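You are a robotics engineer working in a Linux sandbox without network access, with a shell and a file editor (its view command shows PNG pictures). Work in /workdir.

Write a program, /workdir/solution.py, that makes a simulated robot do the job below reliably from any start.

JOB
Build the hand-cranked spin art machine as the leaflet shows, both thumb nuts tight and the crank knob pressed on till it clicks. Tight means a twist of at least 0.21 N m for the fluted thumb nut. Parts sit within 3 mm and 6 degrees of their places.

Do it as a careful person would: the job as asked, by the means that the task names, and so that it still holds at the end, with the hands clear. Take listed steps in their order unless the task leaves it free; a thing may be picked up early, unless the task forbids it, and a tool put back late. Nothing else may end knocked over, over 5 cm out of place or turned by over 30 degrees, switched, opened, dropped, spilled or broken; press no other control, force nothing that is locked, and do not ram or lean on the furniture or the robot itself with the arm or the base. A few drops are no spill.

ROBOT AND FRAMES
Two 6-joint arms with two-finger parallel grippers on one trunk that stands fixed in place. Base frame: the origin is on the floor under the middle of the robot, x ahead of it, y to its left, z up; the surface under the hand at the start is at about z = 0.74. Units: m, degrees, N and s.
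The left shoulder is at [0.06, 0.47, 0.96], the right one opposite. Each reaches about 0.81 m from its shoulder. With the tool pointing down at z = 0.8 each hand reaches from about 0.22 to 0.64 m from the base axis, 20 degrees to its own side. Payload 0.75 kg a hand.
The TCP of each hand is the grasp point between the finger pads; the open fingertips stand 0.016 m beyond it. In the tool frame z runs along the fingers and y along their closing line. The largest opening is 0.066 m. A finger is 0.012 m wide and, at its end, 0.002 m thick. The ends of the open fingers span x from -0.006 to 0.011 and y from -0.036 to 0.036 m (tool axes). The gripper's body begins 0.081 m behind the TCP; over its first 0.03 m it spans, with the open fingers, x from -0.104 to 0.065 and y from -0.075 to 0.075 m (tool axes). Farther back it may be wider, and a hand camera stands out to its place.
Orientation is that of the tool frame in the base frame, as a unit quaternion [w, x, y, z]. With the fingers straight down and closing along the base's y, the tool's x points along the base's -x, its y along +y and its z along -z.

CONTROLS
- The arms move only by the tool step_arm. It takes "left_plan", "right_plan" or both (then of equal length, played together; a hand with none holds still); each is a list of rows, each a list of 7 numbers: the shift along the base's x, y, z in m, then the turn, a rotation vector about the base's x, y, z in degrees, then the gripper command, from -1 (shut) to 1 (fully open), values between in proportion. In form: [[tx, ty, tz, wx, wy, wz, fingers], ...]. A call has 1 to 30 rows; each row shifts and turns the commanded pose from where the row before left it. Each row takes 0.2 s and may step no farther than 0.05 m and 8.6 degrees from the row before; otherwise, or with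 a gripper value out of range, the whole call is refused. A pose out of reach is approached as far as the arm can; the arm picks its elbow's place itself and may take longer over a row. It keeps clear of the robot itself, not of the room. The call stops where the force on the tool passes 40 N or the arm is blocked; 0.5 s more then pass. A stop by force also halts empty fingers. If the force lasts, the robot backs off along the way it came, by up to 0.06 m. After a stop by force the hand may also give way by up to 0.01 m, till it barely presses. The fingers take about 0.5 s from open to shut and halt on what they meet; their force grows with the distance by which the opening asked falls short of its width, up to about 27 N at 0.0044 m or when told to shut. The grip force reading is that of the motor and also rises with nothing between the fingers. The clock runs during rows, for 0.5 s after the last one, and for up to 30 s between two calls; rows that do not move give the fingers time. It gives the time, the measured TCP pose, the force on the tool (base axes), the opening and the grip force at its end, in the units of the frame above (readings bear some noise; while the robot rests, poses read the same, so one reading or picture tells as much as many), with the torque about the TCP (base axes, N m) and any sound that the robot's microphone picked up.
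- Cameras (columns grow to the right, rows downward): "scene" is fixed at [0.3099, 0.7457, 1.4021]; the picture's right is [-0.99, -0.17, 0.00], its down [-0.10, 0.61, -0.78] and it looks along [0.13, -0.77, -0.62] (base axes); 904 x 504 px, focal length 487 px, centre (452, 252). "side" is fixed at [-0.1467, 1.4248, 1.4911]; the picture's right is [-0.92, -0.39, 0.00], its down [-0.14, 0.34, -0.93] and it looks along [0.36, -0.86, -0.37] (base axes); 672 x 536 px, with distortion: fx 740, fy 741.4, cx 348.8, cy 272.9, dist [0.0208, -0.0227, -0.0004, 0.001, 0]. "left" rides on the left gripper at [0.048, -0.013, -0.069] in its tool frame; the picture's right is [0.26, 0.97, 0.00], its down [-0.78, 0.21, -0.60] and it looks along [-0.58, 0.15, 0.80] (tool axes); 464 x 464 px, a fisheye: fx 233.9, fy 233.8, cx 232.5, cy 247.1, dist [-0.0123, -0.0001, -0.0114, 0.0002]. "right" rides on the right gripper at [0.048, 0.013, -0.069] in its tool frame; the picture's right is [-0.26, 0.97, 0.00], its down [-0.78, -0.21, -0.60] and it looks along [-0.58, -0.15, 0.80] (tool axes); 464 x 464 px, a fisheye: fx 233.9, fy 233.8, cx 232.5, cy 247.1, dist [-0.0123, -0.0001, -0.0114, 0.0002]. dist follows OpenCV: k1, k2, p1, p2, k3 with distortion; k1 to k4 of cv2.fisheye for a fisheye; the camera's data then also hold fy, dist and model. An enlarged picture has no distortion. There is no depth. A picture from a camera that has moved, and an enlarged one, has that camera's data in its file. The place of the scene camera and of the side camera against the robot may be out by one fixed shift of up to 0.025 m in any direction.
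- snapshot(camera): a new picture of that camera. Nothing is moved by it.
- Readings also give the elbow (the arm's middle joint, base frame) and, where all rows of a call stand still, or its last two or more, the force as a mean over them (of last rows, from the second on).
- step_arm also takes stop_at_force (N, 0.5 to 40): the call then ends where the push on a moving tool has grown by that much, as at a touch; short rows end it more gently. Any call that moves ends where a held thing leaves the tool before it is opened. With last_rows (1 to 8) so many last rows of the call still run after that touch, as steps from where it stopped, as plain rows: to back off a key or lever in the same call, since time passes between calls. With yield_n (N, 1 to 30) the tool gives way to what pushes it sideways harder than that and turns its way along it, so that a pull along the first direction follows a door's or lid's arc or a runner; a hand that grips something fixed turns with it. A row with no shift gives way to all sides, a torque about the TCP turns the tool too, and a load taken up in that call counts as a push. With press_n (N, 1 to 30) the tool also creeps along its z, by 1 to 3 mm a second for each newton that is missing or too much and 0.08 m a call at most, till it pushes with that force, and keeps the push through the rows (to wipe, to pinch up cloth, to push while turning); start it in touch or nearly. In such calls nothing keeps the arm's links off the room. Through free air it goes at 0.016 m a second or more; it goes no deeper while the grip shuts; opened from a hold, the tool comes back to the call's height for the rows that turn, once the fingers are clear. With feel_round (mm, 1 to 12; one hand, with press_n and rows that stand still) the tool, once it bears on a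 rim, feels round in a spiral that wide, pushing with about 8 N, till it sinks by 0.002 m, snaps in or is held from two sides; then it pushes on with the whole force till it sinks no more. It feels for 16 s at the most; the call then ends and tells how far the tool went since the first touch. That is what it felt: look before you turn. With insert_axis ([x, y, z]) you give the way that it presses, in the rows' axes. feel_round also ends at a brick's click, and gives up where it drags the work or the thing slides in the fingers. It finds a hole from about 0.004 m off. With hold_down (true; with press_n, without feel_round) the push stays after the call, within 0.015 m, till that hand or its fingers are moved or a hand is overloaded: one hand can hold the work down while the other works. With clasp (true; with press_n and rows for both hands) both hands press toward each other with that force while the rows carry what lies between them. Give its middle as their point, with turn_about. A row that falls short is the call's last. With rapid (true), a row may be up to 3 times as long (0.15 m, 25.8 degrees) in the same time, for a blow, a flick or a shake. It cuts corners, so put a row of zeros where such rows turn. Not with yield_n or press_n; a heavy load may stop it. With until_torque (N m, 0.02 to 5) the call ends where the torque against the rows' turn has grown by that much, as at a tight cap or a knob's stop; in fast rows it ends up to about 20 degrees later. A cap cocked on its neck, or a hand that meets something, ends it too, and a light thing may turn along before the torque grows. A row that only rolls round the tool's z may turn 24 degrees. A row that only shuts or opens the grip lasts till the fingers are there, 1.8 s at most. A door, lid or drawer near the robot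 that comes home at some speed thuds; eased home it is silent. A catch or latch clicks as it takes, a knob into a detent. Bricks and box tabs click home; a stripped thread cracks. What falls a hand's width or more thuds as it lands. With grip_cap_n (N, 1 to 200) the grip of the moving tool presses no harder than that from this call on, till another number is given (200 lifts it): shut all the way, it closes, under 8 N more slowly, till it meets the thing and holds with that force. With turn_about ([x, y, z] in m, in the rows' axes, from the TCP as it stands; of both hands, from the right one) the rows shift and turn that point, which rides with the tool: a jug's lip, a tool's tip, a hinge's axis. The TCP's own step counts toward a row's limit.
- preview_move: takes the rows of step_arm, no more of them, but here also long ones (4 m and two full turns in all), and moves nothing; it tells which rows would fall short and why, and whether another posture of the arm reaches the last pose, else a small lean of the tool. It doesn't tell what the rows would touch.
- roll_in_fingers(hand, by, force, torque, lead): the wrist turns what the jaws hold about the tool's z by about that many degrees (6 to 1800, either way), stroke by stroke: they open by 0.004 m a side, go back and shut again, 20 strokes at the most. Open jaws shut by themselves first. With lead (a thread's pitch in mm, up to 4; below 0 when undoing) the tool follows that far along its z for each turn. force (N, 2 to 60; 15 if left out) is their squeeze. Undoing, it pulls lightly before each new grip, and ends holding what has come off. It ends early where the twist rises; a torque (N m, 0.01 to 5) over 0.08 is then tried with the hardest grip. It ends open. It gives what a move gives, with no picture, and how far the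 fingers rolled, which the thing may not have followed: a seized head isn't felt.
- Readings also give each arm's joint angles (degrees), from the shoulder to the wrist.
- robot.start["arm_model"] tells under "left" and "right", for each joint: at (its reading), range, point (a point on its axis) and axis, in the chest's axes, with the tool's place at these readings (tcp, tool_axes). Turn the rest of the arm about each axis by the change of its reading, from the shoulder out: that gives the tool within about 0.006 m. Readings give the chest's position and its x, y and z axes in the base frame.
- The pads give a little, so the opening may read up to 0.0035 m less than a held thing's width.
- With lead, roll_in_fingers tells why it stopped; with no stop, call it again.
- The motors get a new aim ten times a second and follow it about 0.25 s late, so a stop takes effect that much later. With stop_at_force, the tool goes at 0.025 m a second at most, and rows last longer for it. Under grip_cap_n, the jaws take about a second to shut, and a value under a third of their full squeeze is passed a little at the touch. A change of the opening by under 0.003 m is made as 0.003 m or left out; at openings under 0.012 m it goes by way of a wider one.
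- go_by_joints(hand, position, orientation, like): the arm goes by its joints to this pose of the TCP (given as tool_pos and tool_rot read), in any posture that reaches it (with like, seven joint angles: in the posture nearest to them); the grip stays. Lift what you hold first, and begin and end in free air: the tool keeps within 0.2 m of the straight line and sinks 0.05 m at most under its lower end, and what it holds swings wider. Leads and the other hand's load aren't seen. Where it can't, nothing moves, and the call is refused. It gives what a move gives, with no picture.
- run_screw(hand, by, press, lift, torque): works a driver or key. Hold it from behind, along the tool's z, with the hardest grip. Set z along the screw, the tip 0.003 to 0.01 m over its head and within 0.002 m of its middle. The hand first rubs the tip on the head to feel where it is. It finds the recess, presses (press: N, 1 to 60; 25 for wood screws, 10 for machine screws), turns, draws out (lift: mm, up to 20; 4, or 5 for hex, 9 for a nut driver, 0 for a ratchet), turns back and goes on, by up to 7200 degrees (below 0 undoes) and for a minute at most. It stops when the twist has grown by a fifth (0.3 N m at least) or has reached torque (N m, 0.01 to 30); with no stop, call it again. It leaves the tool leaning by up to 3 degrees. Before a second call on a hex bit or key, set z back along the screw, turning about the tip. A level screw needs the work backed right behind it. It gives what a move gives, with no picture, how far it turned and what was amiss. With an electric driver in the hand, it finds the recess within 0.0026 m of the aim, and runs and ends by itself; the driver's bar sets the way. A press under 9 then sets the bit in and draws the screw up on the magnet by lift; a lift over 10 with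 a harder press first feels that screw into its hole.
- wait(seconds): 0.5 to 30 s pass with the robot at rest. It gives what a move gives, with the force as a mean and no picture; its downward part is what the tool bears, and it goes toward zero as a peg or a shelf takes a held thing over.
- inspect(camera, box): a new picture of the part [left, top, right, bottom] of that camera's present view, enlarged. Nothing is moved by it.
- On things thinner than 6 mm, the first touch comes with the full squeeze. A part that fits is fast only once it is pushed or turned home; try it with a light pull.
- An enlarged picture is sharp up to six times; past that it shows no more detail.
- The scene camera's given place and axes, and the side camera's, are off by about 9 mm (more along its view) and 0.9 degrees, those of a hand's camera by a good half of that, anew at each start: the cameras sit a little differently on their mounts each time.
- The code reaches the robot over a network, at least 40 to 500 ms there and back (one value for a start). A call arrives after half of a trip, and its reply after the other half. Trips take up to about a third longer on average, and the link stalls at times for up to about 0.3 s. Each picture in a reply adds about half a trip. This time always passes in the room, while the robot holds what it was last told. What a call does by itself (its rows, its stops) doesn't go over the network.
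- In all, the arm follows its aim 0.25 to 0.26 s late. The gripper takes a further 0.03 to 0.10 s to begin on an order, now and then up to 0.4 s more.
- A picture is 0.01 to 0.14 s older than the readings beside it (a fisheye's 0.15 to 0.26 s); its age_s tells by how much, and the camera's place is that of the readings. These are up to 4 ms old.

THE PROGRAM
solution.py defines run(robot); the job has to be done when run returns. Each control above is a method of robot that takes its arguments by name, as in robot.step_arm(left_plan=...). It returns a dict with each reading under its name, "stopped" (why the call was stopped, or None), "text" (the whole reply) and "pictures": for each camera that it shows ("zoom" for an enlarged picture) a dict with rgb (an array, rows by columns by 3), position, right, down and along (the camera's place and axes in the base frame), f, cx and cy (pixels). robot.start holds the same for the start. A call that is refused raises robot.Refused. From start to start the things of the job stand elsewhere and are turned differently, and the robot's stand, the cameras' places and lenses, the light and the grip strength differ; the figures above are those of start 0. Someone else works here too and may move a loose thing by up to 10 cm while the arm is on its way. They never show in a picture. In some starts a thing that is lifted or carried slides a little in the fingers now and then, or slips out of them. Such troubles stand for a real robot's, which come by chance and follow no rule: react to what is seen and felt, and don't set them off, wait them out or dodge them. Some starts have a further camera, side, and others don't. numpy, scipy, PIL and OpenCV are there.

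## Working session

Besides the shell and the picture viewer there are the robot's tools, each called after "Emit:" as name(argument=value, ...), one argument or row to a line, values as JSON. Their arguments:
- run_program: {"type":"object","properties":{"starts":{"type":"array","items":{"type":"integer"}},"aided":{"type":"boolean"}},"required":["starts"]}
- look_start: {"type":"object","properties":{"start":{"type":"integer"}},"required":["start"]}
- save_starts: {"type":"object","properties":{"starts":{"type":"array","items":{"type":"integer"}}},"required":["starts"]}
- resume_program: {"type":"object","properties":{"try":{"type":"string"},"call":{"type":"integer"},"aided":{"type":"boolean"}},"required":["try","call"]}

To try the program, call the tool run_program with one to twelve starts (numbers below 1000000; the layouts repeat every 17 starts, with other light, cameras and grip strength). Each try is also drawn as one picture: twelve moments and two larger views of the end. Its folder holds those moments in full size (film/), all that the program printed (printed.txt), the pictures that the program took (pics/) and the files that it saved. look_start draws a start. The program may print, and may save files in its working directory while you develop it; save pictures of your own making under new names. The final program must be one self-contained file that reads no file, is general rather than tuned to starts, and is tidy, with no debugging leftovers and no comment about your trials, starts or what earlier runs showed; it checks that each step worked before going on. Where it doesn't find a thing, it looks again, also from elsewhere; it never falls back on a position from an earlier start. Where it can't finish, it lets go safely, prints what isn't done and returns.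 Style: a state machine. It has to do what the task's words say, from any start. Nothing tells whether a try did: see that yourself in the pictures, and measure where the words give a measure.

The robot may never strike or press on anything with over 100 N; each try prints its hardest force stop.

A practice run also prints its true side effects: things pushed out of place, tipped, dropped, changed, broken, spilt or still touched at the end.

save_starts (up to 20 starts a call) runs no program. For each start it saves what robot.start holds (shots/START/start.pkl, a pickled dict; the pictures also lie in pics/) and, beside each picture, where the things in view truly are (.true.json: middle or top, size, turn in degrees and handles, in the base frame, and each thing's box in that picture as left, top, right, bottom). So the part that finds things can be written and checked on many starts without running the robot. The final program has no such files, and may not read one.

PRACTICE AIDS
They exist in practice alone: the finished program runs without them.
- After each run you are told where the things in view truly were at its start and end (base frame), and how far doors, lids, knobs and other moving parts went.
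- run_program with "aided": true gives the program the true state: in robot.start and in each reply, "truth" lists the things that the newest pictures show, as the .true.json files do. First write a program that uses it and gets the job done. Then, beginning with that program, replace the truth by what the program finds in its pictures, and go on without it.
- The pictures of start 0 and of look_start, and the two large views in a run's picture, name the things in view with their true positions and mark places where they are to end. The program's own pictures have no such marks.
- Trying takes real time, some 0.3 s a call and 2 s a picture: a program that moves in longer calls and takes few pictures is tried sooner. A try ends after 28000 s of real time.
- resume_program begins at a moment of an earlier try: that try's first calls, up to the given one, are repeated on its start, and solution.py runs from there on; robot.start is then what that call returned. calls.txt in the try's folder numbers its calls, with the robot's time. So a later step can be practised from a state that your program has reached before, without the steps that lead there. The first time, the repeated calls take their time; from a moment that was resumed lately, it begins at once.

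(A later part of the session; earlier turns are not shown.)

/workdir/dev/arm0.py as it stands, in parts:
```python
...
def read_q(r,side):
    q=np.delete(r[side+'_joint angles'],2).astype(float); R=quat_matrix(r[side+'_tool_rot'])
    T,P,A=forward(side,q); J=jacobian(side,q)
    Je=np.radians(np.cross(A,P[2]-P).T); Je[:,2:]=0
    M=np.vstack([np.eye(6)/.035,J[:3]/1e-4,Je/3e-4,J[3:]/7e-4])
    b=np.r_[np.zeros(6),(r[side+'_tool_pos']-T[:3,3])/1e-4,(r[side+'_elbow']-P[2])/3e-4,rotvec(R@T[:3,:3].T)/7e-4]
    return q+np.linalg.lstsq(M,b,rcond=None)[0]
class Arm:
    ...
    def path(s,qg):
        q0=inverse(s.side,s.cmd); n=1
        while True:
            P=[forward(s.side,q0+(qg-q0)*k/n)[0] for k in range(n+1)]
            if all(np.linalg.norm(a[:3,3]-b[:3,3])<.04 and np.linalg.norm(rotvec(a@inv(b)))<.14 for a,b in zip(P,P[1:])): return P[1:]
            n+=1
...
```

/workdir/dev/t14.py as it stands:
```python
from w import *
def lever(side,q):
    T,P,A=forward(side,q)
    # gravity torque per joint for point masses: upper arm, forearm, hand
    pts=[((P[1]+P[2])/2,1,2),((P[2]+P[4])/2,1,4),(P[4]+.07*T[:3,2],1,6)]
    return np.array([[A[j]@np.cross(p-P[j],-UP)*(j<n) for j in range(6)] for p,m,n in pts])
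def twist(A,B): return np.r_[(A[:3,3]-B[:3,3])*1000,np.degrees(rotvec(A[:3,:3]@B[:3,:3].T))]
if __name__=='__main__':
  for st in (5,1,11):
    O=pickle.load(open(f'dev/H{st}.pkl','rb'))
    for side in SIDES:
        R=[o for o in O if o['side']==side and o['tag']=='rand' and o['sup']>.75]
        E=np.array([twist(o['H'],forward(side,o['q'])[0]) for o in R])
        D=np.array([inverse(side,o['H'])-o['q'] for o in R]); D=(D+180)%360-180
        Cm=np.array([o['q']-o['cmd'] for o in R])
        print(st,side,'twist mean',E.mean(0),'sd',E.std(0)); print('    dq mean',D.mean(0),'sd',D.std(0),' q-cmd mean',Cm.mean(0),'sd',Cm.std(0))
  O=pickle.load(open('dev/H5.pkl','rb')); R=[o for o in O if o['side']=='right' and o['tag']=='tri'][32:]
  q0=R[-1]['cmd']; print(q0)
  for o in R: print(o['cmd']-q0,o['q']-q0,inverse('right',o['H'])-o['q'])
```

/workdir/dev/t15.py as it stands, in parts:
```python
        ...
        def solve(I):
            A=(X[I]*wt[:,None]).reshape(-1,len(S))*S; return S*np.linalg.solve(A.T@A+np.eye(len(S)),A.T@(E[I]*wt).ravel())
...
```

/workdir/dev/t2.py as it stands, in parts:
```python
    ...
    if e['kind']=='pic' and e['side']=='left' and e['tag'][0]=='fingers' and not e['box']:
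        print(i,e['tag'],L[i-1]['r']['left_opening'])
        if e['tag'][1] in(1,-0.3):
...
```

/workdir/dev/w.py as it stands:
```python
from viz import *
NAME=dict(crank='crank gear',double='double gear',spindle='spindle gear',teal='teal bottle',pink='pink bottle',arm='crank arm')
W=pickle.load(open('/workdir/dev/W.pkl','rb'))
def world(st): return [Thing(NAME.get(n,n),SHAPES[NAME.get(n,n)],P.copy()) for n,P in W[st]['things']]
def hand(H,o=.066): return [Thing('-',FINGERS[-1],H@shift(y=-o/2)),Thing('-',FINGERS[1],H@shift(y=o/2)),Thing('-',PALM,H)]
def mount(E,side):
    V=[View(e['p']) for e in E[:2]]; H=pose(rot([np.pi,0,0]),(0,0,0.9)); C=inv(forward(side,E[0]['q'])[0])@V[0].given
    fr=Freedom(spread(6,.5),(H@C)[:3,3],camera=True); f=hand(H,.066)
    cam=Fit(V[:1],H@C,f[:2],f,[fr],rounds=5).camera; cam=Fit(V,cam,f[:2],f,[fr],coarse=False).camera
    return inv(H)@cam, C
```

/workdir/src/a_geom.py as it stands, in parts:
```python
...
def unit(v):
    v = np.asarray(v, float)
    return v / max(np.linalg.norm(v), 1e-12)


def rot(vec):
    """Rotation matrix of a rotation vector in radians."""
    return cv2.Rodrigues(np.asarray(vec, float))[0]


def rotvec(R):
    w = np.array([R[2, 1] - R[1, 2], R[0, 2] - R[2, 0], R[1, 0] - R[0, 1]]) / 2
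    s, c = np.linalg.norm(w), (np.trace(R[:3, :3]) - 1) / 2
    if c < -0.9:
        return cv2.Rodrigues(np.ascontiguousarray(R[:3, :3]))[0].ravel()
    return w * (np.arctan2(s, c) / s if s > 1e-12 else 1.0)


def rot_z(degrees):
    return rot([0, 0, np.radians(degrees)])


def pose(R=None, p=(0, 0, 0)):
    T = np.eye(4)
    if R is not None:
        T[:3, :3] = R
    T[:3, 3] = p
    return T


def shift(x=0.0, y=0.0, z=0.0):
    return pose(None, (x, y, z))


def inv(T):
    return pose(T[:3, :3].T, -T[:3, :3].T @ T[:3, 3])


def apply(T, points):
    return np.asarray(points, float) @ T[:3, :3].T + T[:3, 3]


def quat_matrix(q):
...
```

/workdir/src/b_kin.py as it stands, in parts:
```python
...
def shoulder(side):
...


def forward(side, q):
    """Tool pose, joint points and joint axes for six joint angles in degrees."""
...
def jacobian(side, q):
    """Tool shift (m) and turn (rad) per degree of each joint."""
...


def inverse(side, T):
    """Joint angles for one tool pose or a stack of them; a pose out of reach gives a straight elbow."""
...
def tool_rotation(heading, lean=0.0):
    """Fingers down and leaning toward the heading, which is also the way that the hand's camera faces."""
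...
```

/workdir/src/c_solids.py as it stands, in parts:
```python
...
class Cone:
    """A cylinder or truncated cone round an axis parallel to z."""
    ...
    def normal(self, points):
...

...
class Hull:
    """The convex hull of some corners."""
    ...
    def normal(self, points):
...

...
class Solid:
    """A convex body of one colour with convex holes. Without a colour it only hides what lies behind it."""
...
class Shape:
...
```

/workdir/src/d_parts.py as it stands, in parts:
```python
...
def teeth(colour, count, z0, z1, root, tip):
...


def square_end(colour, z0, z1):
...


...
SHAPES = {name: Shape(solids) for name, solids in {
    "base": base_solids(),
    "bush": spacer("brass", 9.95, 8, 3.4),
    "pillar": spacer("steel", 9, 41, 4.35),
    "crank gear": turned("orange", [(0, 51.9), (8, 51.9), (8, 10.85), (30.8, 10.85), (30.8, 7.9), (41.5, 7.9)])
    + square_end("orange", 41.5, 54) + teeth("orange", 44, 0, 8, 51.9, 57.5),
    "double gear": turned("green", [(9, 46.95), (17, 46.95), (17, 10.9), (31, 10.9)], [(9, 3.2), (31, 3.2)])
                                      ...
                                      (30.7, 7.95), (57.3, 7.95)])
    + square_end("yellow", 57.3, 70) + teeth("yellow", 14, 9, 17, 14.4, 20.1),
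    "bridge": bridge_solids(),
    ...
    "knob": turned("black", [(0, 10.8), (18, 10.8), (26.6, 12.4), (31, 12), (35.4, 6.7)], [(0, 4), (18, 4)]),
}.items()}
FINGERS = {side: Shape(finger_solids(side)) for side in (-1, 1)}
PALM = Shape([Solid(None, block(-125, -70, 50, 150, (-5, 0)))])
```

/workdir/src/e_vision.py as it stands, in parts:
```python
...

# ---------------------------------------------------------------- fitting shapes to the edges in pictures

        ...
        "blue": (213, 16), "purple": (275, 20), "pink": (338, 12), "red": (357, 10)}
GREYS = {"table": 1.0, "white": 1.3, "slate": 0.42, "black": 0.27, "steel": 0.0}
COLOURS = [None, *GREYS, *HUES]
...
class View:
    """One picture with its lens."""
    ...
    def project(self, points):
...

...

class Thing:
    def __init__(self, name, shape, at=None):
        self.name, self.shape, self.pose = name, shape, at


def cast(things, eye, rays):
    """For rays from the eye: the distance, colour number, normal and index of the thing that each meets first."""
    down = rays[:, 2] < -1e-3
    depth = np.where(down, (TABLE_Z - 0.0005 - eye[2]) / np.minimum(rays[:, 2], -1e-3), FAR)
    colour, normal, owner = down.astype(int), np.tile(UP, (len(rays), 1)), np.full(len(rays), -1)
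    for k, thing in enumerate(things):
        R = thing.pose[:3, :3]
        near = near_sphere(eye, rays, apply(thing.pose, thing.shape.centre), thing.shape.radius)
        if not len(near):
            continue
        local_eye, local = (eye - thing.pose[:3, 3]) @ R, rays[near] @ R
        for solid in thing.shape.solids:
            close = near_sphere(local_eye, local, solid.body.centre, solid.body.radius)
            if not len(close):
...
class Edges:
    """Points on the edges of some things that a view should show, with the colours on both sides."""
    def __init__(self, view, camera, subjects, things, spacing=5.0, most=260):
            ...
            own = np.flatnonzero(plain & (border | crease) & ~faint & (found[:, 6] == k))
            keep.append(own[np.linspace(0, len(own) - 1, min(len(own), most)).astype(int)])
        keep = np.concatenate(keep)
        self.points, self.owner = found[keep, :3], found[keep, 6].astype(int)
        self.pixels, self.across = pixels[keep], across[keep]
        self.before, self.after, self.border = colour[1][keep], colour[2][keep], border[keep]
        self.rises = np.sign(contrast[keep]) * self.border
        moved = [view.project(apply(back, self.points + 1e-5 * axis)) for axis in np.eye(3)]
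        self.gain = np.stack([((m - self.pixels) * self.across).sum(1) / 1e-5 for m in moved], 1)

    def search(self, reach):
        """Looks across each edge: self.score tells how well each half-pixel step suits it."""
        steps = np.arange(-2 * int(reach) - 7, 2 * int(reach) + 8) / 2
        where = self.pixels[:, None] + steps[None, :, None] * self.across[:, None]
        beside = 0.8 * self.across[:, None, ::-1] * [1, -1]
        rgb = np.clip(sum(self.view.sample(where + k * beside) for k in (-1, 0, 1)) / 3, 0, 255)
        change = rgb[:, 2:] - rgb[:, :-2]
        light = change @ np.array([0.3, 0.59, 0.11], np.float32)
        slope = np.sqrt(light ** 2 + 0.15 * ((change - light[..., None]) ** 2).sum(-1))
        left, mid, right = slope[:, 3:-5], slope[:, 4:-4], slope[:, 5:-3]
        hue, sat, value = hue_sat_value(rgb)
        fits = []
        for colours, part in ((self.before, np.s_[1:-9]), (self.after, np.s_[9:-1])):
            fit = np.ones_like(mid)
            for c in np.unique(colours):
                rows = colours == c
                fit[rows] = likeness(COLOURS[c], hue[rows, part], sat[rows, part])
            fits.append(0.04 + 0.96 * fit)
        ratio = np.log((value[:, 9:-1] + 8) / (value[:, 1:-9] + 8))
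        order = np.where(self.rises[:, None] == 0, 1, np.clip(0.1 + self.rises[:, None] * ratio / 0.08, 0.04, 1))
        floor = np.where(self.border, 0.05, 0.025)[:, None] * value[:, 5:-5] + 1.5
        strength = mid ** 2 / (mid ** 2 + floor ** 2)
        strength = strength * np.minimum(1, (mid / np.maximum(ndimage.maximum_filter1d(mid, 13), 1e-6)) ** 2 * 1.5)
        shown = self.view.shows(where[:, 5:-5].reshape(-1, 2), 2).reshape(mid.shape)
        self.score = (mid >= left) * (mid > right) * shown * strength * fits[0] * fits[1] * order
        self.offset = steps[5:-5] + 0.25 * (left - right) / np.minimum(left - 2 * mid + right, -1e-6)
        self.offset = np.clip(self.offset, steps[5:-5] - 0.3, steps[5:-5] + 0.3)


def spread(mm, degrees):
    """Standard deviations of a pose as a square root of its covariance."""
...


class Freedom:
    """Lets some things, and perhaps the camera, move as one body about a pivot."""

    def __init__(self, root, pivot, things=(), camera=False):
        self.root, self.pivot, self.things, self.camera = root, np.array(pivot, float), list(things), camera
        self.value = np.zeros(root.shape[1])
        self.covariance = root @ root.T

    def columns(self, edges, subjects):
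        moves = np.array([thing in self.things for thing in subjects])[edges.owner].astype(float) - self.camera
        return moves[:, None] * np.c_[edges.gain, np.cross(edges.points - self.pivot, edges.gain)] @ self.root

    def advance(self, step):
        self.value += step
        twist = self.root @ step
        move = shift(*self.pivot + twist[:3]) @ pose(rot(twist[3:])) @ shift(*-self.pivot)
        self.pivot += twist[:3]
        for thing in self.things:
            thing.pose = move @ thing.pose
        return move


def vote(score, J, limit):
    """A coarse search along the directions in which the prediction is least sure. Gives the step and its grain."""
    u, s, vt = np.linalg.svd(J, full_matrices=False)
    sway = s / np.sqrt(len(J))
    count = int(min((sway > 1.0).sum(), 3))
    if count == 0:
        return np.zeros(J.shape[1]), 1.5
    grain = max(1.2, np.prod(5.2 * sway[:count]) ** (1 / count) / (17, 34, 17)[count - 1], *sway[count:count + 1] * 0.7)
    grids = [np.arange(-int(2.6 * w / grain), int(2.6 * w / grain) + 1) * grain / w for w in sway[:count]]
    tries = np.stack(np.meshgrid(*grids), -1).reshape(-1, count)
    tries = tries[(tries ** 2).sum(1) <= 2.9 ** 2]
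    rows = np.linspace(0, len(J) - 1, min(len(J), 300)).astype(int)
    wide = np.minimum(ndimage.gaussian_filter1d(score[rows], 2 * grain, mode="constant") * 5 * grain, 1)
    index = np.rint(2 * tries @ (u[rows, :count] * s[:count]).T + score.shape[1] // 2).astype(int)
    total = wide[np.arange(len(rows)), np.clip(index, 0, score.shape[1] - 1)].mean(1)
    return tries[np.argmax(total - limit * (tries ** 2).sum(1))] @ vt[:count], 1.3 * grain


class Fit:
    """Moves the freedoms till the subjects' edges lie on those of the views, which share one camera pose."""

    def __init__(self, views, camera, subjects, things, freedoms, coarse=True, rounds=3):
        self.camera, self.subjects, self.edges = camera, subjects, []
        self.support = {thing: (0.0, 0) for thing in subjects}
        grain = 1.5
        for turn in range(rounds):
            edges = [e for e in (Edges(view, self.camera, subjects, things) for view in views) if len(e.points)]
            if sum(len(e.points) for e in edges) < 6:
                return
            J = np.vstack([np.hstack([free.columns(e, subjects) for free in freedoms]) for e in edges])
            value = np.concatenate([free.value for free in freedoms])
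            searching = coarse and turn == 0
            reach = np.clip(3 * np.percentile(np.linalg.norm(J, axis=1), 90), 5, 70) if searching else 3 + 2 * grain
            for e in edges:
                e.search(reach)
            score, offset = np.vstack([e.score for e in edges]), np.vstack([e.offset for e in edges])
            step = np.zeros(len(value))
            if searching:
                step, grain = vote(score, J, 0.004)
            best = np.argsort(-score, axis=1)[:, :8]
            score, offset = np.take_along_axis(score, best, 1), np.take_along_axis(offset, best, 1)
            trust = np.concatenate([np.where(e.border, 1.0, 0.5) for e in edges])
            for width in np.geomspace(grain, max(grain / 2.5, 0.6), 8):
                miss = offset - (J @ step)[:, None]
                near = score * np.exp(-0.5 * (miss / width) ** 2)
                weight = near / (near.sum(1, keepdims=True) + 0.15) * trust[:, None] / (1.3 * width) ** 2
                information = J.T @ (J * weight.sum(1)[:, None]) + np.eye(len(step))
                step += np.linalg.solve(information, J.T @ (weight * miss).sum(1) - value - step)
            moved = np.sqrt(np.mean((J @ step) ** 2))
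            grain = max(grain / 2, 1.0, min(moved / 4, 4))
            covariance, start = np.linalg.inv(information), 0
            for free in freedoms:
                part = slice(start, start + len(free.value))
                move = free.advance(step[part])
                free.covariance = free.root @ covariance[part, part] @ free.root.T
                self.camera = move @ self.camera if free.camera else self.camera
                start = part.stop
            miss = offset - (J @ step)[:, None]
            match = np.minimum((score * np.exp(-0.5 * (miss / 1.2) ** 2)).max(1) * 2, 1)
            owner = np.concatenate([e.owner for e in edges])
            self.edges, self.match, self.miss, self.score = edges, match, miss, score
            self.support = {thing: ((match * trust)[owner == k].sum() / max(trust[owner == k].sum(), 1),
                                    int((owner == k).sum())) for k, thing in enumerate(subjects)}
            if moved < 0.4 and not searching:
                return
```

View /workdir/dev/m.png

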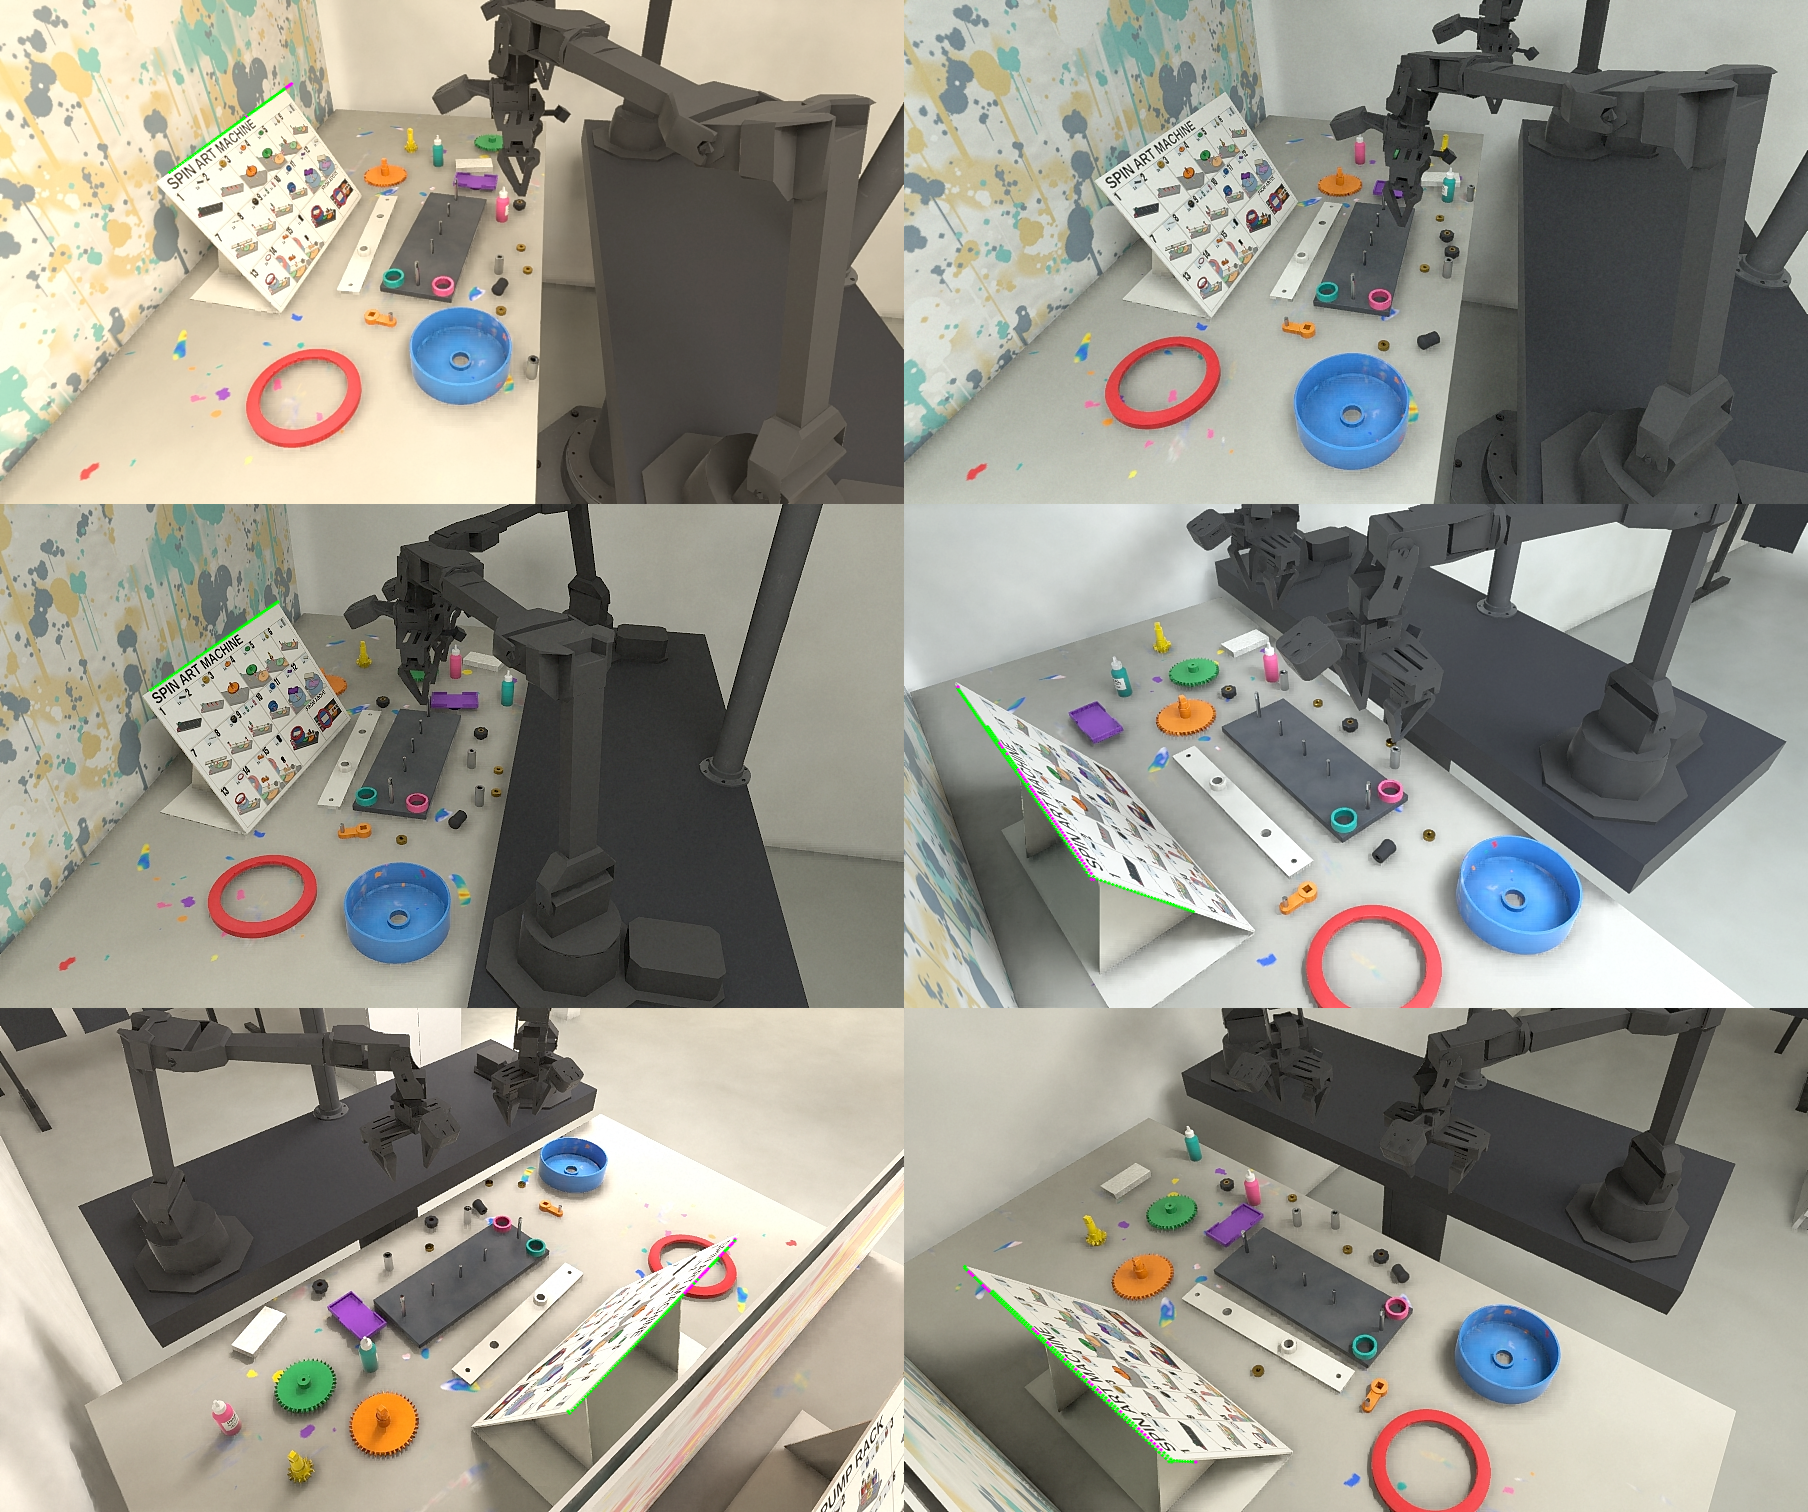

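```bash
cd /workdir; cat > dev/t22.py <<'E'
from t14 import *
for st in (5,1,11):
    L=pickle.load(open(f'runs/009_start{st}/log.pkl','rb'))
    for side in SIDES:
        rows=[];prev=None
        for i,e in enumerate(L):
            if e.get('side')!=side: continue
            if e['kind']=='wait':
                c=inverse(side,e['cmd'])
                if prev is not None:
                    g=lever(side,e['q']); tau=9.81*(.6*g[0]+.6*g[1]+.9*g[2]); Ji=np.linalg.inv(jacobian(side,c)); R=e['cmd'][:3,:3]
                    X=np.c_[Ji[:,:3]/1e3,Ji[:,3:]@R*np.radians(1),np.eye(6),np.diag(np.tanh((c-prev)/1.)),np.diag(tau-[0,6.8,3.4,0,0,0])[:,1:5]]
                    rows.append((e['q']-c,X))
                prev=c
            if e['kind']=='move' and e['tag']=='tri': prev=None
        E=np.array([r[0] for r in rows]); X=np.array([r[1] for r in rows]); S=np.r_[[5]*3,[1]*3,[1]*6,[1]*6,.5,.5,3,3]
        A=X.reshape(-1,len(S))*S/.2; x=S*np.linalg.solve(A.T@A+np.eye(len(S)),A.T@E.ravel()/.2)
        r=L[0]['r']; R0=quat_matrix(r[side+'_tool_rot'])
        print(st,side[0],'d',x[:6],'bias',x[6:12],'band',x[12:18],'g',x[18:],'res',(E-X@x).std(0),'start tilt',np.degrees(rotvec(R0.T@tool_rotation(0))))
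E
python dev/t22.py
```

```text
5 l d [-0.53 -1.29  7.3   0.81 -0.69  0.06] bias [-0.14  1.13  0.34 -0.03  0.02 -0.06] band [-0.14 -0.81 -0.45 -0.11 -0.19 -0.24] g [ 0.16  0.31  0.58 -0.2 ] res [0.14 0.17 0.22 0.18 0.18 0.2 ] start tilt [ 0.46 -0.69 -0.23]
5 r d [ 2.41 -0.61  4.66 -0.8  -0.39  0.11] bias [0.21 0.56 0.79 0.04 0.05 0.11] band [ 0.02 -0.77 -0.34 -0.17 -0.25 -0.17] g [0.23 0.21 0.19 0.46] res [0.16 0.28 0.42 0.13 0.27 0.21] start tilt [-0.69 -0.46  0.34]
1 l d [-1.19  0.09  7.31  0.87 -0.71 -0.01] bias [ 0.    1.12  0.39 -0.09 -0.12  0.01] band [-0.05 -0.73 -0.3  -0.06 -0.14 -0.19] g [ 0.15 -0.3   1.41  0.85] res [0.12 0.16 0.22 0.14 0.19 0.27] start tilt [ 0.69 -0.57 -0.11]
1 r d [-1.57  0.77  6.78 -1.1  -0.6  -0.12] bias [-0.15  0.8   0.41  0.04  0.28 -0.12] band [-0.05 -0.75 -0.4  -0.14 -0.2  -0.19] g [ 0.2  -0.21  0.44 -0.5 ] res [0.18 0.21 0.34 0.21 0.27 0.25] start tilt [-0.8  -0.46  0.23]
11 l d [-0.64  0.31  6.41  0.59 -0.69  0.03] bias [-0.06  1.14  0.34 -0.05  0.01 -0.03] band [-0.05 -0.7  -0.27 -0.12 -0.11 -0.19] g [0.18 0.01 1.07 1.82] res [0.11 0.16 0.17 0.11 0.13 0.16] start tilt [ 0.23 -0.69 -0.23]
11 r d [-0.55  1.48 10.34 -1.01 -0.84 -0.06] bias [-0.17  1.12  0.69 -0.01 -0.19 -0.06] band [-0.   -0.84 -0.44 -0.1  -0.24 -0.18] g [0.11 0.43 1.07 0.42] res [0.15 0.13 0.15 0.12 0.16 0.17] start tilt [-0.69 -0.57  0.23]
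```

```bash
cd /workdir
python - <<'E'
s=open('/workdir/src/e_vision.py').read()
i=s.index('class Freedom:'); j=s.index('def vote(')
s=s[:i]+s[j:]
i=s.index('class Fit:')
s=s[:i]+'''class Fit:
    """Moves the camera and the subjects till their edges lie on those in the views, which share one camera pose.

    The root spans the twists that are deemed possible: six rows for the camera, then six for each subject."""

    def __init__(self, views, camera, subjects, things, root, rounds=4, coarse=True):
        self.camera, self.subjects, self.root = camera, subjects, root
        self.value, self.covariance = np.zeros(root.shape[1]), np.eye(root.shape[1])
        self.support, self.count = np.zeros(len(subjects)), np.zeros(len(subjects))
        grain = 1.5
        for turn in range(rounds):
            edges = [e for e in (Edges(view, self.camera, subjects, things) for view in views) if len(e.points)]
            if sum(len(e.points) for e in edges) < 6:
                return
            J = np.vstack([self.columns(e) for e in edges]) @ root
            searching = coarse and turn == 0
            reach = np.clip(3 * np.percentile(np.linalg.norm(J, axis=1), 90), 5, 70) if searching else 3 + 2 * grain
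            score, offset = (np.vstack(part) for part in zip(*(e.search(reach) for e in edges)))
            step = np.zeros(len(self.value))
            if searching:
                step, grain = vote(score, J, 0.004)
            best = np.argsort(-score, axis=1)[:, :8]
            score, offset = np.take_along_axis(score, best, 1), np.take_along_axis(offset, best, 1)
            trust = np.concatenate([np.where(e.border, 1.0, 0.5) for e in edges])
            for width in np.geomspace(grain, max(grain / 2.5, 0.6), 8):
                miss = offset - (J @ step)[:, None]
                near = score * np.exp(-0.5 * (miss / width) ** 2)
                weight = near / (near.sum(1, keepdims=True) + 0.15) * trust[:, None] / (1.3 * width) ** 2
                information = J.T @ (J * weight.sum(1)[:, None]) + np.eye(len(step))
                step += np.linalg.solve(information, J.T @ (weight * miss).sum(1) - self.value - step)
            self.advance(step)
            self.covariance = np.linalg.inv(information)
            owner = np.concatenate([e.owner for e in edges])
            slack = np.concatenate([e.slack for e in edges])[:, None]
            match = np.minimum((score * np.exp(-0.5 * ((offset - (J @ step)[:, None]) / slack) ** 2)).max(1) * 2, 1)
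            self.count = np.bincount(owner, trust, len(subjects))
            self.support = np.bincount(owner, match * trust, len(subjects)) / np.maximum(self.count, 1)
            moved = np.sqrt(np.mean((J @ step) ** 2))
            if moved < 0.4 and grain < 1.6:
                return
            grain = max(grain / 2, 1.0, min(moved / 4, 4))

    @property
    def overall(self):
        return self.support @ self.count / max(self.count.sum(), 20)

    def columns(self, edges):
        """How far each edge point moves across its edge for each twist."""
        J = np.zeros((len(edges.points), len(self.subjects) + 1, 6))
        origins = np.array([thing.pose[:3, 3] for thing in self.subjects])[edges.owner]
        J[:, 0] = -np.c_[edges.gain, np.cross(edges.points - self.camera[:3, 3], edges.gain)]
        J[np.arange(len(J)), edges.owner + 1] = np.c_[edges.gain, np.cross(edges.points - origins, edges.gain)]
        return J.reshape(len(J), -1)

    def advance(self, step):
        self.value += step
        twists = (self.root @ step).reshape(-1, 6)
        self.camera = twisted(self.camera, twists[0])
        for thing, twist in zip(self.subjects, twists[1:]):
            thing.correct(twist)


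def fit_alone(views, camera, thing, things, root, rounds=4):
    """Fits one thing from a known camera pose."""
    return Fit(views, camera, [thing], [thing, *(t for t in things if t is not thing)], np.vstack([0 * root, root]), rounds)
'''
s=s.replace('''class Thing:
    def __init__(self, name, shape, at=None):
        self.name, self.shape, self.pose = name, shape, at
''','''class Thing:
    def __init__(self, kind, at=None, shape=None):
        self.kind, self.shape, self.pose = kind, shape or SHAPES[kind], at
        self.seated = False

    @property
    def middle(self):
        return apply(self.pose, self.shape.centre)

    def correct(self, twist):
        self.pose = twisted(self.pose, twist)


def hand_things(hand, opening):
    """The fingers and the palm."""
    return [*(Thing("finger", hand @ shift(y=side * opening / 2), FINGERS[side]) for side in (-1, 1)),
            Thing("palm", hand, PALM)]
''')
s=s.replace('''        """Looks across each edge: self.score tells how well each half-pixel step suits it."""''','''        """Looks across each edge. Gives how well each half-pixel step suits it, and the exact offsets."""''')
s=s.replace('''        self.score = (mid >= left) * (mid > right) * shown * strength * fits[0] * fits[1] * order
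        self.offset = steps[5:-5] + 0.25 * (left - right) / np.minimum(left - 2 * mid + right, -1e-6)
        self.offset = np.clip(self.offset, steps[5:-5] - 0.3, steps[5:-5] + 0.3)
''','''        between = np.clip(0.25 * (left - right) / np.minimum(left - 2 * mid + right, -1e-6), -0.3, 0.3)
        return (mid >= left) * (mid > right) * shown * strength * fits[0] * fits[1] * order, steps[5:-5] + between
''')
s=s.replace('''        self.gain = np.stack([((m - self.pixels) * self.across).sum(1) / 1e-5 for m in moved], 1)
''','''        self.gain = np.stack([((m - self.pixels) * self.across).sum(1) / 1e-5 for m in moved], 1)
        self.slack = np.hypot(1.1, 0.00025 * np.linalg.norm(self.gain, axis=1))
''')
s=s.replace('"white": 1.3,','"white": 1.3, "paper": 1.6,')
open('/workdir/src/e_vision.py','w').write(s)
s=open('/workdir/src/a_geom.py').read()
s=s.replace('''def apply(T, points):''','''def twisted(T, twist):
    """A pose shifted and turned about its own origin, both in the outer frame's axes."""
    return pose(rot(twist[3:]) @ T[:3, :3], T[:3, 3] + twist[:3])


def difference(goal, T):
    """The twist that takes a pose to the goal."""
    return np.r_[goal[:3, 3] - T[:3, 3], rotvec(goal[:3, :3] @ T[:3, :3].T)]


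def raised(T, height):
    return shift(z=height) @ T


def tilt(T):
    return np.degrees(np.arccos(np.clip(T[2, 2], -1, 1)))


def yaw(T):
    return np.degrees(np.arctan2(T[1, 0], T[0, 0]))


def apply(T, points):''')
s+='''

def matrix_quat(R):
    vec = rotvec(R)
    angle = np.linalg.norm(vec)
    return np.r_[np.cos(angle / 2), np.sin(angle / 2) * unit(vec)]
'''
open('/workdir/src/a_geom.py','w').write(s)
s=open('/workdir/src/d_parts.py').read()
s=s.replace('''    + square_end("orange", 41.5, 54) + teeth("orange", 44, 0, 8, 51.9, 57.5),''','''    + [Solid(None, Cone(41.5, 54, 7.7))] + teeth("orange", 44, 0, 8, 51.9, 57.5),''')
s=s.replace('''    + square_end("yellow", 57.3, 70) + teeth("yellow", 14, 9, 17, 14.4, 20.1),''','''    + [Solid(None, Cone(57.3, 70, 7.7))] + teeth("yellow", 14, 9, 17, 14.4, 20.1),''')
s=s.replace('''}.items()}''','''    "leaflet": [Solid("paper", Hull([(x, 0.5 * up + 0.87 * back, 4 + 0.87 * up - 0.5 * back)
                                     for x in (-210, 210) for up in (0, 297) for back in (0, 3)]))],
}.items()}
SQUARES = {kind: Shape([Solid(colour, Cone(foot - 8, foot, 7.9)), *square_end(colour, foot, top)])
           for kind, colour, foot, top in (("crank gear", "orange", 41.5, 54), ("spindle gear", "yellow", 57.3, 70))}''')
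open('/workdir/src/d_parts.py','w').write(s)
E
cat > src/f_belief.py <<'E'
from e_vision import *


# ---------------------------------------------------------------- one filter over the arms' errors and the things' poses

class Belief:
    """A Kalman filter. Each owner keeps its own estimate and takes corrections; the covariance is kept here."""

    CAMERA_NOISE, MODEL_NOISE = spread(0.15, 0.05), spread(0.2, 0.12)

    def __init__(self):
        self.covariance, self.slots = np.zeros((0, 0)), {}

    def reset(self, owner, root):
        """Forgets all about an owner's error but its spread."""
        if owner not in self.slots:
            self.slots[owner] = slice(len(self.covariance), len(self.covariance) + len(root))
            self.covariance = np.pad(self.covariance, (0, len(root)))
        self.fade(owner, np.zeros(len(root)), root)

    def fade(self, owner, kept, root):
        slot = self.slots[owner]
        self.covariance[slot] *= kept[:, None]
        self.covariance[:, slot] *= kept
        self.loosen(owner, root)

    def loosen(self, owner, root):
        slot = self.slots[owner]
        self.covariance[slot, slot] += root @ root.T

    def tie(self, thing, parent, root):
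        """The thing now sits on the parent, with some play."""
        self.reset(thing, 0 * root)
        lever = np.eye(6)
        lever[:3, 3:] = np.cross(np.eye(3), thing.pose[:3, 3] - parent.pose[:3, 3]).T
        own, other = self.slots[thing], self.slots[parent]
        self.covariance[own] = lever @ self.covariance[other]
        self.covariance[:, own] = self.covariance[:, other] @ lever.T
        self.loosen(thing, root)

    def observe(self, arm, views, subjects, things, least=0.5):
        """Fits the subjects in an arm's views, and learns from a fit that has enough support."""
        camera = arm.camera
        gain = np.zeros((6 * len(subjects) + 6, len(self.covariance)))
        gain[:6, self.slots[arm]] = arm.sensitivity(camera[:3, 3])
        for k, thing in enumerate(subjects):
            gain[6 * k + 6:6 * k + 12, self.slots[thing]] = np.eye(6)
        noise = np.r_[np.diag(self.CAMERA_NOISE), np.tile(np.diag(self.MODEL_NOISE), len(subjects))]
        root = np.linalg.cholesky(gain @ self.covariance @ gain.T + np.diag(noise ** 2))
        before = [thing.pose for thing in subjects]
        fit = Fit(views, camera, subjects, things, root, rounds=5)
        for thing, at in zip(subjects, before):
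            thing.pose = at
        if fit.overall >= least:
            link = np.linalg.solve(root, gain @ self.covariance).T
            self.covariance -= link @ (np.eye(len(root)) - fit.covariance) @ link.T
            self.covariance = (self.covariance + self.covariance.T) / 2
            for owner, slot in self.slots.items():
                if owner is arm or not isinstance(owner, Thing) or owner.pose is not None:
                    owner.correct(link[slot] @ fit.value)
        return fit
E
cat > src/g_arm.py <<'E'
from f_belief import *


# ---------------------------------------------------------------- one arm: its calibration, its moves and its camera

OPEN = 0.066


class Setback(Exception):
    """A step did not work out."""


class Stopped(Setback):
    """The robot cut a move short."""


class Arm:
    """Works in true hand poses. Its error is made of joint offsets, the stand's twist, the hand's twist and a drift."""

    OFFSETS, STAND, WRIST, DRIFT = slice(0, 6), slice(6, 12), slice(12, 18), slice(18, 24)
    SPREAD = np.r_[1.2, 0.8, 1.0, 3.5, 2.5, 3.5, np.diag(spread([1.5, 1.5, 3], 0.15)), np.diag(spread(1, 0.3)),
                   np.diag(spread(0.7, 0.15))]
    FINGER_FRAME = shift(0.0027, 0, -0.0015)
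    DEAD_BAND = np.array([0.17, 0.78, 0.42, 0.13, 0.22, 0.2])
    JITTER = np.array([0.08, 0.1, 0.12, 0.08, 0.14, 0.1])

    def __init__(self, robot, side, belief):
        self.robot, self.side, self.belief = robot, side, belief
        self.error = np.zeros(len(self.SPREAD))
        belief.reset(self, np.diag(self.SPREAD))
        self.lead = np.outer([-1, 1], self.DEAD_BAND)
        self.way = np.zeros(6)
        self.asked, self.held, self.grasp, self.sounds = OPEN, None, None, []
        self.read(robot.start)
        self.aim = forward(side, self.q - self.sag(self.q))[0]
        self.looked_at = self.q
        self.mount = inv(forward(side, self.q)[0]) @ View(robot.start["pictures"][side]).given

    # -- calibration

    def correct(self, change):
        self.error += change

    def frames(self):
        stand = twisted(shift(*shoulder(self.side)), self.error[self.STAND]) @ shift(*-shoulder(self.side))
        return stand, twisted(self.FINGER_FRAME, self.error[self.WRIST] + self.error[self.DRIFT])

    def hand_at(self, q):
        stand, wrist = self.frames()
        return stand @ forward(self.side, q + self.error[self.OFFSETS])[0] @ wrist

    def joints_for(self, hands):
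        stand, wrist = self.frames()
        return inverse(self.side, inv(stand) @ hands @ inv(wrist)) - self.error[self.OFFSETS]

    @property
    def hand(self):
        return self.hand_at(self.q)

    @property
    def camera(self):
        return self.hand @ self.mount

    def sensitivity(self, point):
        """The twist about a point that rides on the hand, for each part of the error."""
        hand, points, axes = forward(self.side, self.q + self.error[self.OFFSETS])

        def turns(about, pivots):
            return np.vstack([np.cross(about, point - pivots).T, about.T])

        def frame(about, pivot):
            return np.hstack([np.vstack([about.T, np.zeros((3, 3))]), turns(about, pivot)])
        wrist = frame(hand[:3, :3].T, hand[:3, 3])
        return np.hstack([np.radians(turns(axes, points)), frame(np.eye(3), shoulder(self.side)), wrist, wrist])

    def calibrate_mount(self):
        """Finds the camera's true place on the hand from the open fingers. Tells whether that worked."""
        views = [self.picture(), self.picture([132, 110, 332, 310])]
        hand = pose(tool_rotation(0), (0, 0, 1))
        things, camera = hand_things(hand, OPEN), hand @ self.mount
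        for used, mm, degrees in ((views[:1], 6, 0.5), (views, 1.5, 0.3)):
            fit = Fit(used, camera, things[:2], things, np.vstack([spread(mm, degrees), np.zeros((12, 6))]), rounds=5)
            camera = fit.camera
        if fit.overall > 0.6:
            self.mount = inv(hand) @ camera
        return fit.overall > 0.6

    # -- readings and pictures

    def read(self, reply):
        """Takes the joint angles from a reply, sharpened by the finer readings of the tool and the elbow."""
        side = self.side
        q = np.delete(reply[side + "_joint angles"], 2).astype(float)
        tool, points, axes = forward(side, q)
        elbow = np.radians(np.cross(axes, points[2] - points).T) * [1, 1, 0, 0, 0, 0]
        off = difference(pose(quat_matrix(reply[side + "_tool_rot"]), reply[side + "_tool_pos"]), tool)
        weight = 1 / np.repeat([0.035, 0.035, 1e-4, 7e-4, 3e-4], 3)
        self.q = q + np.linalg.lstsq(np.vstack([np.eye(6), jacobian(side, q), elbow]) * weight[:, None],
                                     np.r_[np.zeros(6), off, reply[side + "_elbow"] - points[2]] * weight, rcond=None)[0]
        self.opening, self.force = reply[side + "_opening"], np.array(reply[side + "_force"])
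        self.reply = reply

    def rest(self, seconds=0.5):
        self.read(self.robot.wait(seconds=seconds))

    def picture(self, box=None):
        travel = np.linalg.norm(self.q - self.looked_at)
        kept = np.ones(len(self.error))
        kept[self.DRIFT] = np.exp(-travel / 30)
        self.belief.fade(self, kept, np.diag(self.SPREAD * np.sqrt(1 - kept ** 2)))
        self.error, self.looked_at = self.error * kept, self.q
        if box is None:
            return View(self.robot.snapshot(camera=self.side)["pictures"][self.side])
        return View(self.robot.inspect(camera=self.side, box=[int(x) for x in box])["pictures"]["zoom"])

    def close_up(self, view, points, margin=10):
        """An enlarged picture of the part of the view that shows these points."""
        pixels = np.clip(view.project(apply(inv(self.camera), points)), 0, view.size)
        half = np.clip(np.ptp(pixels, axis=0).max() / 2 + margin, 40, 120)
        middle = np.clip((pixels.min(0) + pixels.max(0)) / 2, half + 20, view.size - half - 20)
        return self.picture([*middle - half, *middle + half])

    def own_things(self):
        """What of the hand and its load may hide things."""
        hand = self.hand
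        if self.held:
            self.held.pose = hand @ inv(self.grasp)
        return hand_things(hand, self.opening + 0.001 * bool(self.held)) + [self.held] * bool(self.held)

    # -- moves

    @staticmethod
    def sag(q):
        upper, fore = np.sin(np.radians(q[1] + 11)), np.sin(np.radians(q[1] + q[2]))
        return np.array([0, 0.8 * upper + 0.53 * fore, 0.45 * fore, 0, 0, 0])

    def take_aim(self):
        """Sets the commanded pose outright, so that it is known exactly."""
        reply = self.robot.go_by_joints(hand=self.side, position=self.aim[:3, 3].tolist(),
                                        orientation=matrix_quat(self.aim[:3, :3]).tolist(),
                                        like=np.insert(self.q, 2, 0).tolist())
        self.read(reply)

    def send(self, aims, **options):
        """Commands these poses in turn, one a row."""
        rows = []
        for aim in aims:
            step = difference(aim, self.aim)
            parts = int(max(np.linalg.norm(step[:3]) / 0.049, np.linalg.norm(step[3:]) / np.radians(8.5))) + 1
            rows += [[*step[:3] / parts, *np.degrees(step[3:]) / parts, 2 * self.asked / OPEN - 1]] * parts
            self.aim = aim
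        for first in range(0, len(rows), 30):
            self.absorb(self.robot.step_arm(**{self.side + "_plan": np.array(rows[first:first + 30]).tolist()}, **options))

    def absorb(self, reply):
        self.read(reply)
        if reply["stopped"]:
            self.aim, self.way = forward(self.side, self.q)[0], np.zeros(6)
            raise Stopped(reply["stopped"])

    def command(self, q):
        """The pose to ask for so that the joints come to rest at these angles."""
        lead = self.lead.mean(0) + self.way * (self.lead[1] - self.lead[0]) / 2
        return forward(self.side, q - self.sag(q) + lead)[0]

    def follow(self, path, free=True, linger=0, **options):
        """Goes through joint angles, leading each joint by its dead band. Moves in free air teach it the bands."""
        aims, last = [], self.q
        for q in path:
            moving = np.abs(q - last) > 0.02
            self.way = np.where(moving, np.sign(q - last), self.way * 0.5)
            aims.append(self.command(q))
            last = np.where(moving, q, last)
        self.send(aims + aims[-1:] * linger, **options)
        if free:
            miss = np.clip(self.q - path[-1], -1, 1) * (np.abs(self.way) > 0.9)
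            self.lead -= miss * np.where(np.outer([-1, 1], self.way) > 0, 0.6, 0.3)
            middle, band = self.lead.mean(0), (self.lead[1] - self.lead[0]) / 2
            self.lead = middle + np.outer([-1, 1], np.clip(band, 0.6 * self.DEAD_BAND, 1.6 * self.DEAD_BAND))

    def glide(self, hands, pace=0.035, **options):
        """Goes through hand poses that lie close together, at about this pace a row, easing in and out."""
        steps = np.array([difference(b, a) for a, b in zip(hands, hands[1:])])
        effort = np.maximum(np.linalg.norm(steps[:, :3], axis=1) / pace, np.linalg.norm(steps[:, 3:], axis=1) / 0.125)
        done = np.r_[0, np.cumsum(effort + 1e-6)]
        count = int(np.ceil(done[-1] + min(done[-1], 1.5)))
        speed = np.minimum(np.minimum(np.arange(count) + 1.5, count - np.arange(count)), 2.5)
        joints = self.joints_for(np.array(hands))
        stops = np.cumsum(speed) / speed.sum() * done[-1]
        self.follow(np.array([np.interp(stops, done, joints[:, j]) for j in range(6)]).T, **options)

    def line(self, goal, pace=0.02, **options):
        self.glide(straight(self.hand, goal), pace, **options)

    def home_in(self, goal, point, within=0.0005, lever=0.06, tries=6):
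        """Nudges the joints till a point of the hand is where the goal puts it. Only joints that help are moved."""
        choices = (np.arange(1, 64)[:, None] >> np.arange(6)) & 1 > 0
        weight = np.array([1, 1, 0.5, lever, lever, lever])
        for attempt in range(tries + 1):
            here = self.hand @ shift(*point)
            off = difference(goal @ shift(*point), here) * weight
            if np.linalg.norm(off) < within or attempt == tries:
                return np.linalg.norm(off)
            J = self.sensitivity(here[:3, 3])[:, self.OFFSETS] * weight[:, None]
            options = []
            for used in choices:
                change = np.zeros(6)
                change[used] = np.linalg.solve(J[:, used].T @ J[:, used] + 1e-9 * np.eye(used.sum()), J[:, used].T @ off)
                options.append((np.sum((off - J @ change) ** 2) + np.sum((J * self.JITTER * used) ** 2), change))
            self.follow([self.q + min(options, key=lambda option: option[0])[1]], linger=1)

    def grip(self, opening, rows=1, **options):
        self.asked = float(np.clip(opening, 0, OPEN))
        self.send([self.aim] * rows, **options)


def straight(start, goal):
    step = difference(goal, start)
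    count = int(max(np.linalg.norm(step[:3]) / 0.01, np.linalg.norm(step[3:]) / 0.06)) + 1
    return [twisted(start, step * k / count) for k in range(count + 1)]
E
cat > dev/viz.py <<'E'
import sys; sys.path[:0]=['/workdir/src','/workdir/dev']
from e_vision import *
import pickle
np.set_printoptions(precision=2,suppress=True,linewidth=200)
def overlay(view,camera,subjects,things,scale=2,gamma=.7,spacing=4):
    im=(255*(np.clip(view.rgb,0,255)/255)**gamma).astype(np.uint8)
    im=cv2.resize(im,None,fx=scale,fy=scale,interpolation=cv2.INTER_CUBIC)
    e=Edges(view,camera,subjects,things,spacing=spacing,most=2000) if subjects else None
    if e and len(e.points):
        sc,off=e.search(3); m=(sc*np.exp(-.5*(off/e.slack[:,None])**2)).max(1)
        for p,k in zip(e.pixels,m):
            q=((p+.5)*scale-.5)*16
            cv2.circle(im,(int(q[0]),int(q[1])),12,(0,255,0) if k>.3 else (255,0,255),-1,cv2.LINE_AA,4)
    return im
def sheet(ims,cols,path='/workdir/dev/m.png'):
    h=max(i.shape[0] for i in ims); w=max(i.shape[1] for i in ims)
    out=np.zeros((h*((len(ims)+cols-1)//cols),w*cols,3),np.uint8)
    for k,i in enumerate(ims): out[k//cols*h:k//cols*h+i.shape[0],k%cols*w:k%cols*w+i.shape[1]]=i
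    cv2.imwrite(path,out[...,::-1])
def tpose(t): return pose(rot_z(t['yaw']),(*t['centre'][:2],t['foot_top_z'][0]))
def truth(L):
    tr=L[0]['r']['truth']; return tr['things'] if isinstance(tr,dict) else tr
E
cat > solution.py <<'E'
import sys,os; sys.path[:0]=['/workdir/src','/workdir/dev']
from g_arm import *
import pickle
np.set_printoptions(precision=2,suppress=True,linewidth=200)
def run(robot):
    tr=robot.start['truth']; tr=tr['things'] if isinstance(tr,dict) else tr
    b=np.array([t for t in tr if t['name']=='spin art base'][0]['centre'])
    B=Belief(); arms={s:Arm(robot,s,B) for s in SIDES}; log=[]; f=open('log.txt','w')
    def go(a,T):
        q0,q1=a.q,a.joints_for(T); a.glide([a.hand_at(q0+(q1-q0)*k/20) for k in range(21)]); print('go',a.side,a.q-q1,file=f)
    def park(a): go(a,pose(tool_rotation(0),(0.25,0.42*SIDES[a.side],1.03)))
    for a in arms.values():
        a.take_aim(); print(a.reply['text'][-300:],a.q-a.joints_for(a.aim@a.FINGER_FRAME),file=f); park(a)
    for s,a in arms.items():
        for k,(dx,dy) in enumerate(((-.1,.12),(.15,.12),(.15,.42),(-.1,.42))):
            for lean in range(0,50,5):
                R=tool_rotation(0,lean); T=pose(R,np.array([b[0]+dx,b[1]+dy*SIDES[s],.74])-R@(unit([-.08,0,1])*.3+a.mount[:3,3]))
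                if a.joints_for(T)[2]>30: break
            go(a,T); a.rest()
            if k==0: print('mount',a.calibrate_mount(),file=f)
            p=robot.snapshot(camera=s)['pictures'][s]; Z=[robot.inspect(camera=s,box=[u,70,u+150,220])['pictures']['zoom'] for u in (90,230)]
            log.append(dict(side=s,q=a.q,mount=a.mount,p=p,Z=Z,lean=lean))
        rng=np.random.default_rng(1); T=pose(tool_rotation(30*-SIDES[s],10),(b[0]-.03,b[1]+.1*SIDES[s],.9)); go(a,T)
        for k in range(6):
            G=twisted(T,np.r_[rng.normal(size=3)*.003,rng.normal(size=3)*.01]); a.line(G); out=[]
            for n in range(7):
                out.append(a.home_in(G,[0,0,.016],tries=0)*1000)
                if out[-1]<.4: break
                a.home_in(G,[0,0,.016],within=.0004,tries=1)
            a.rest(); e0=difference(G,a.hand)[:3]*1000; G=raised(G,-.007); a.line(G,.003); print('fine',np.array(out),'rest',e0,'down',difference(G,a.hand)[:3]*1000,file=f)
        print(a.lead,file=f); park(a)
    pickle.dump((tr,log),open('survey.pkl','wb'))
E
```

```text
(no output)
```

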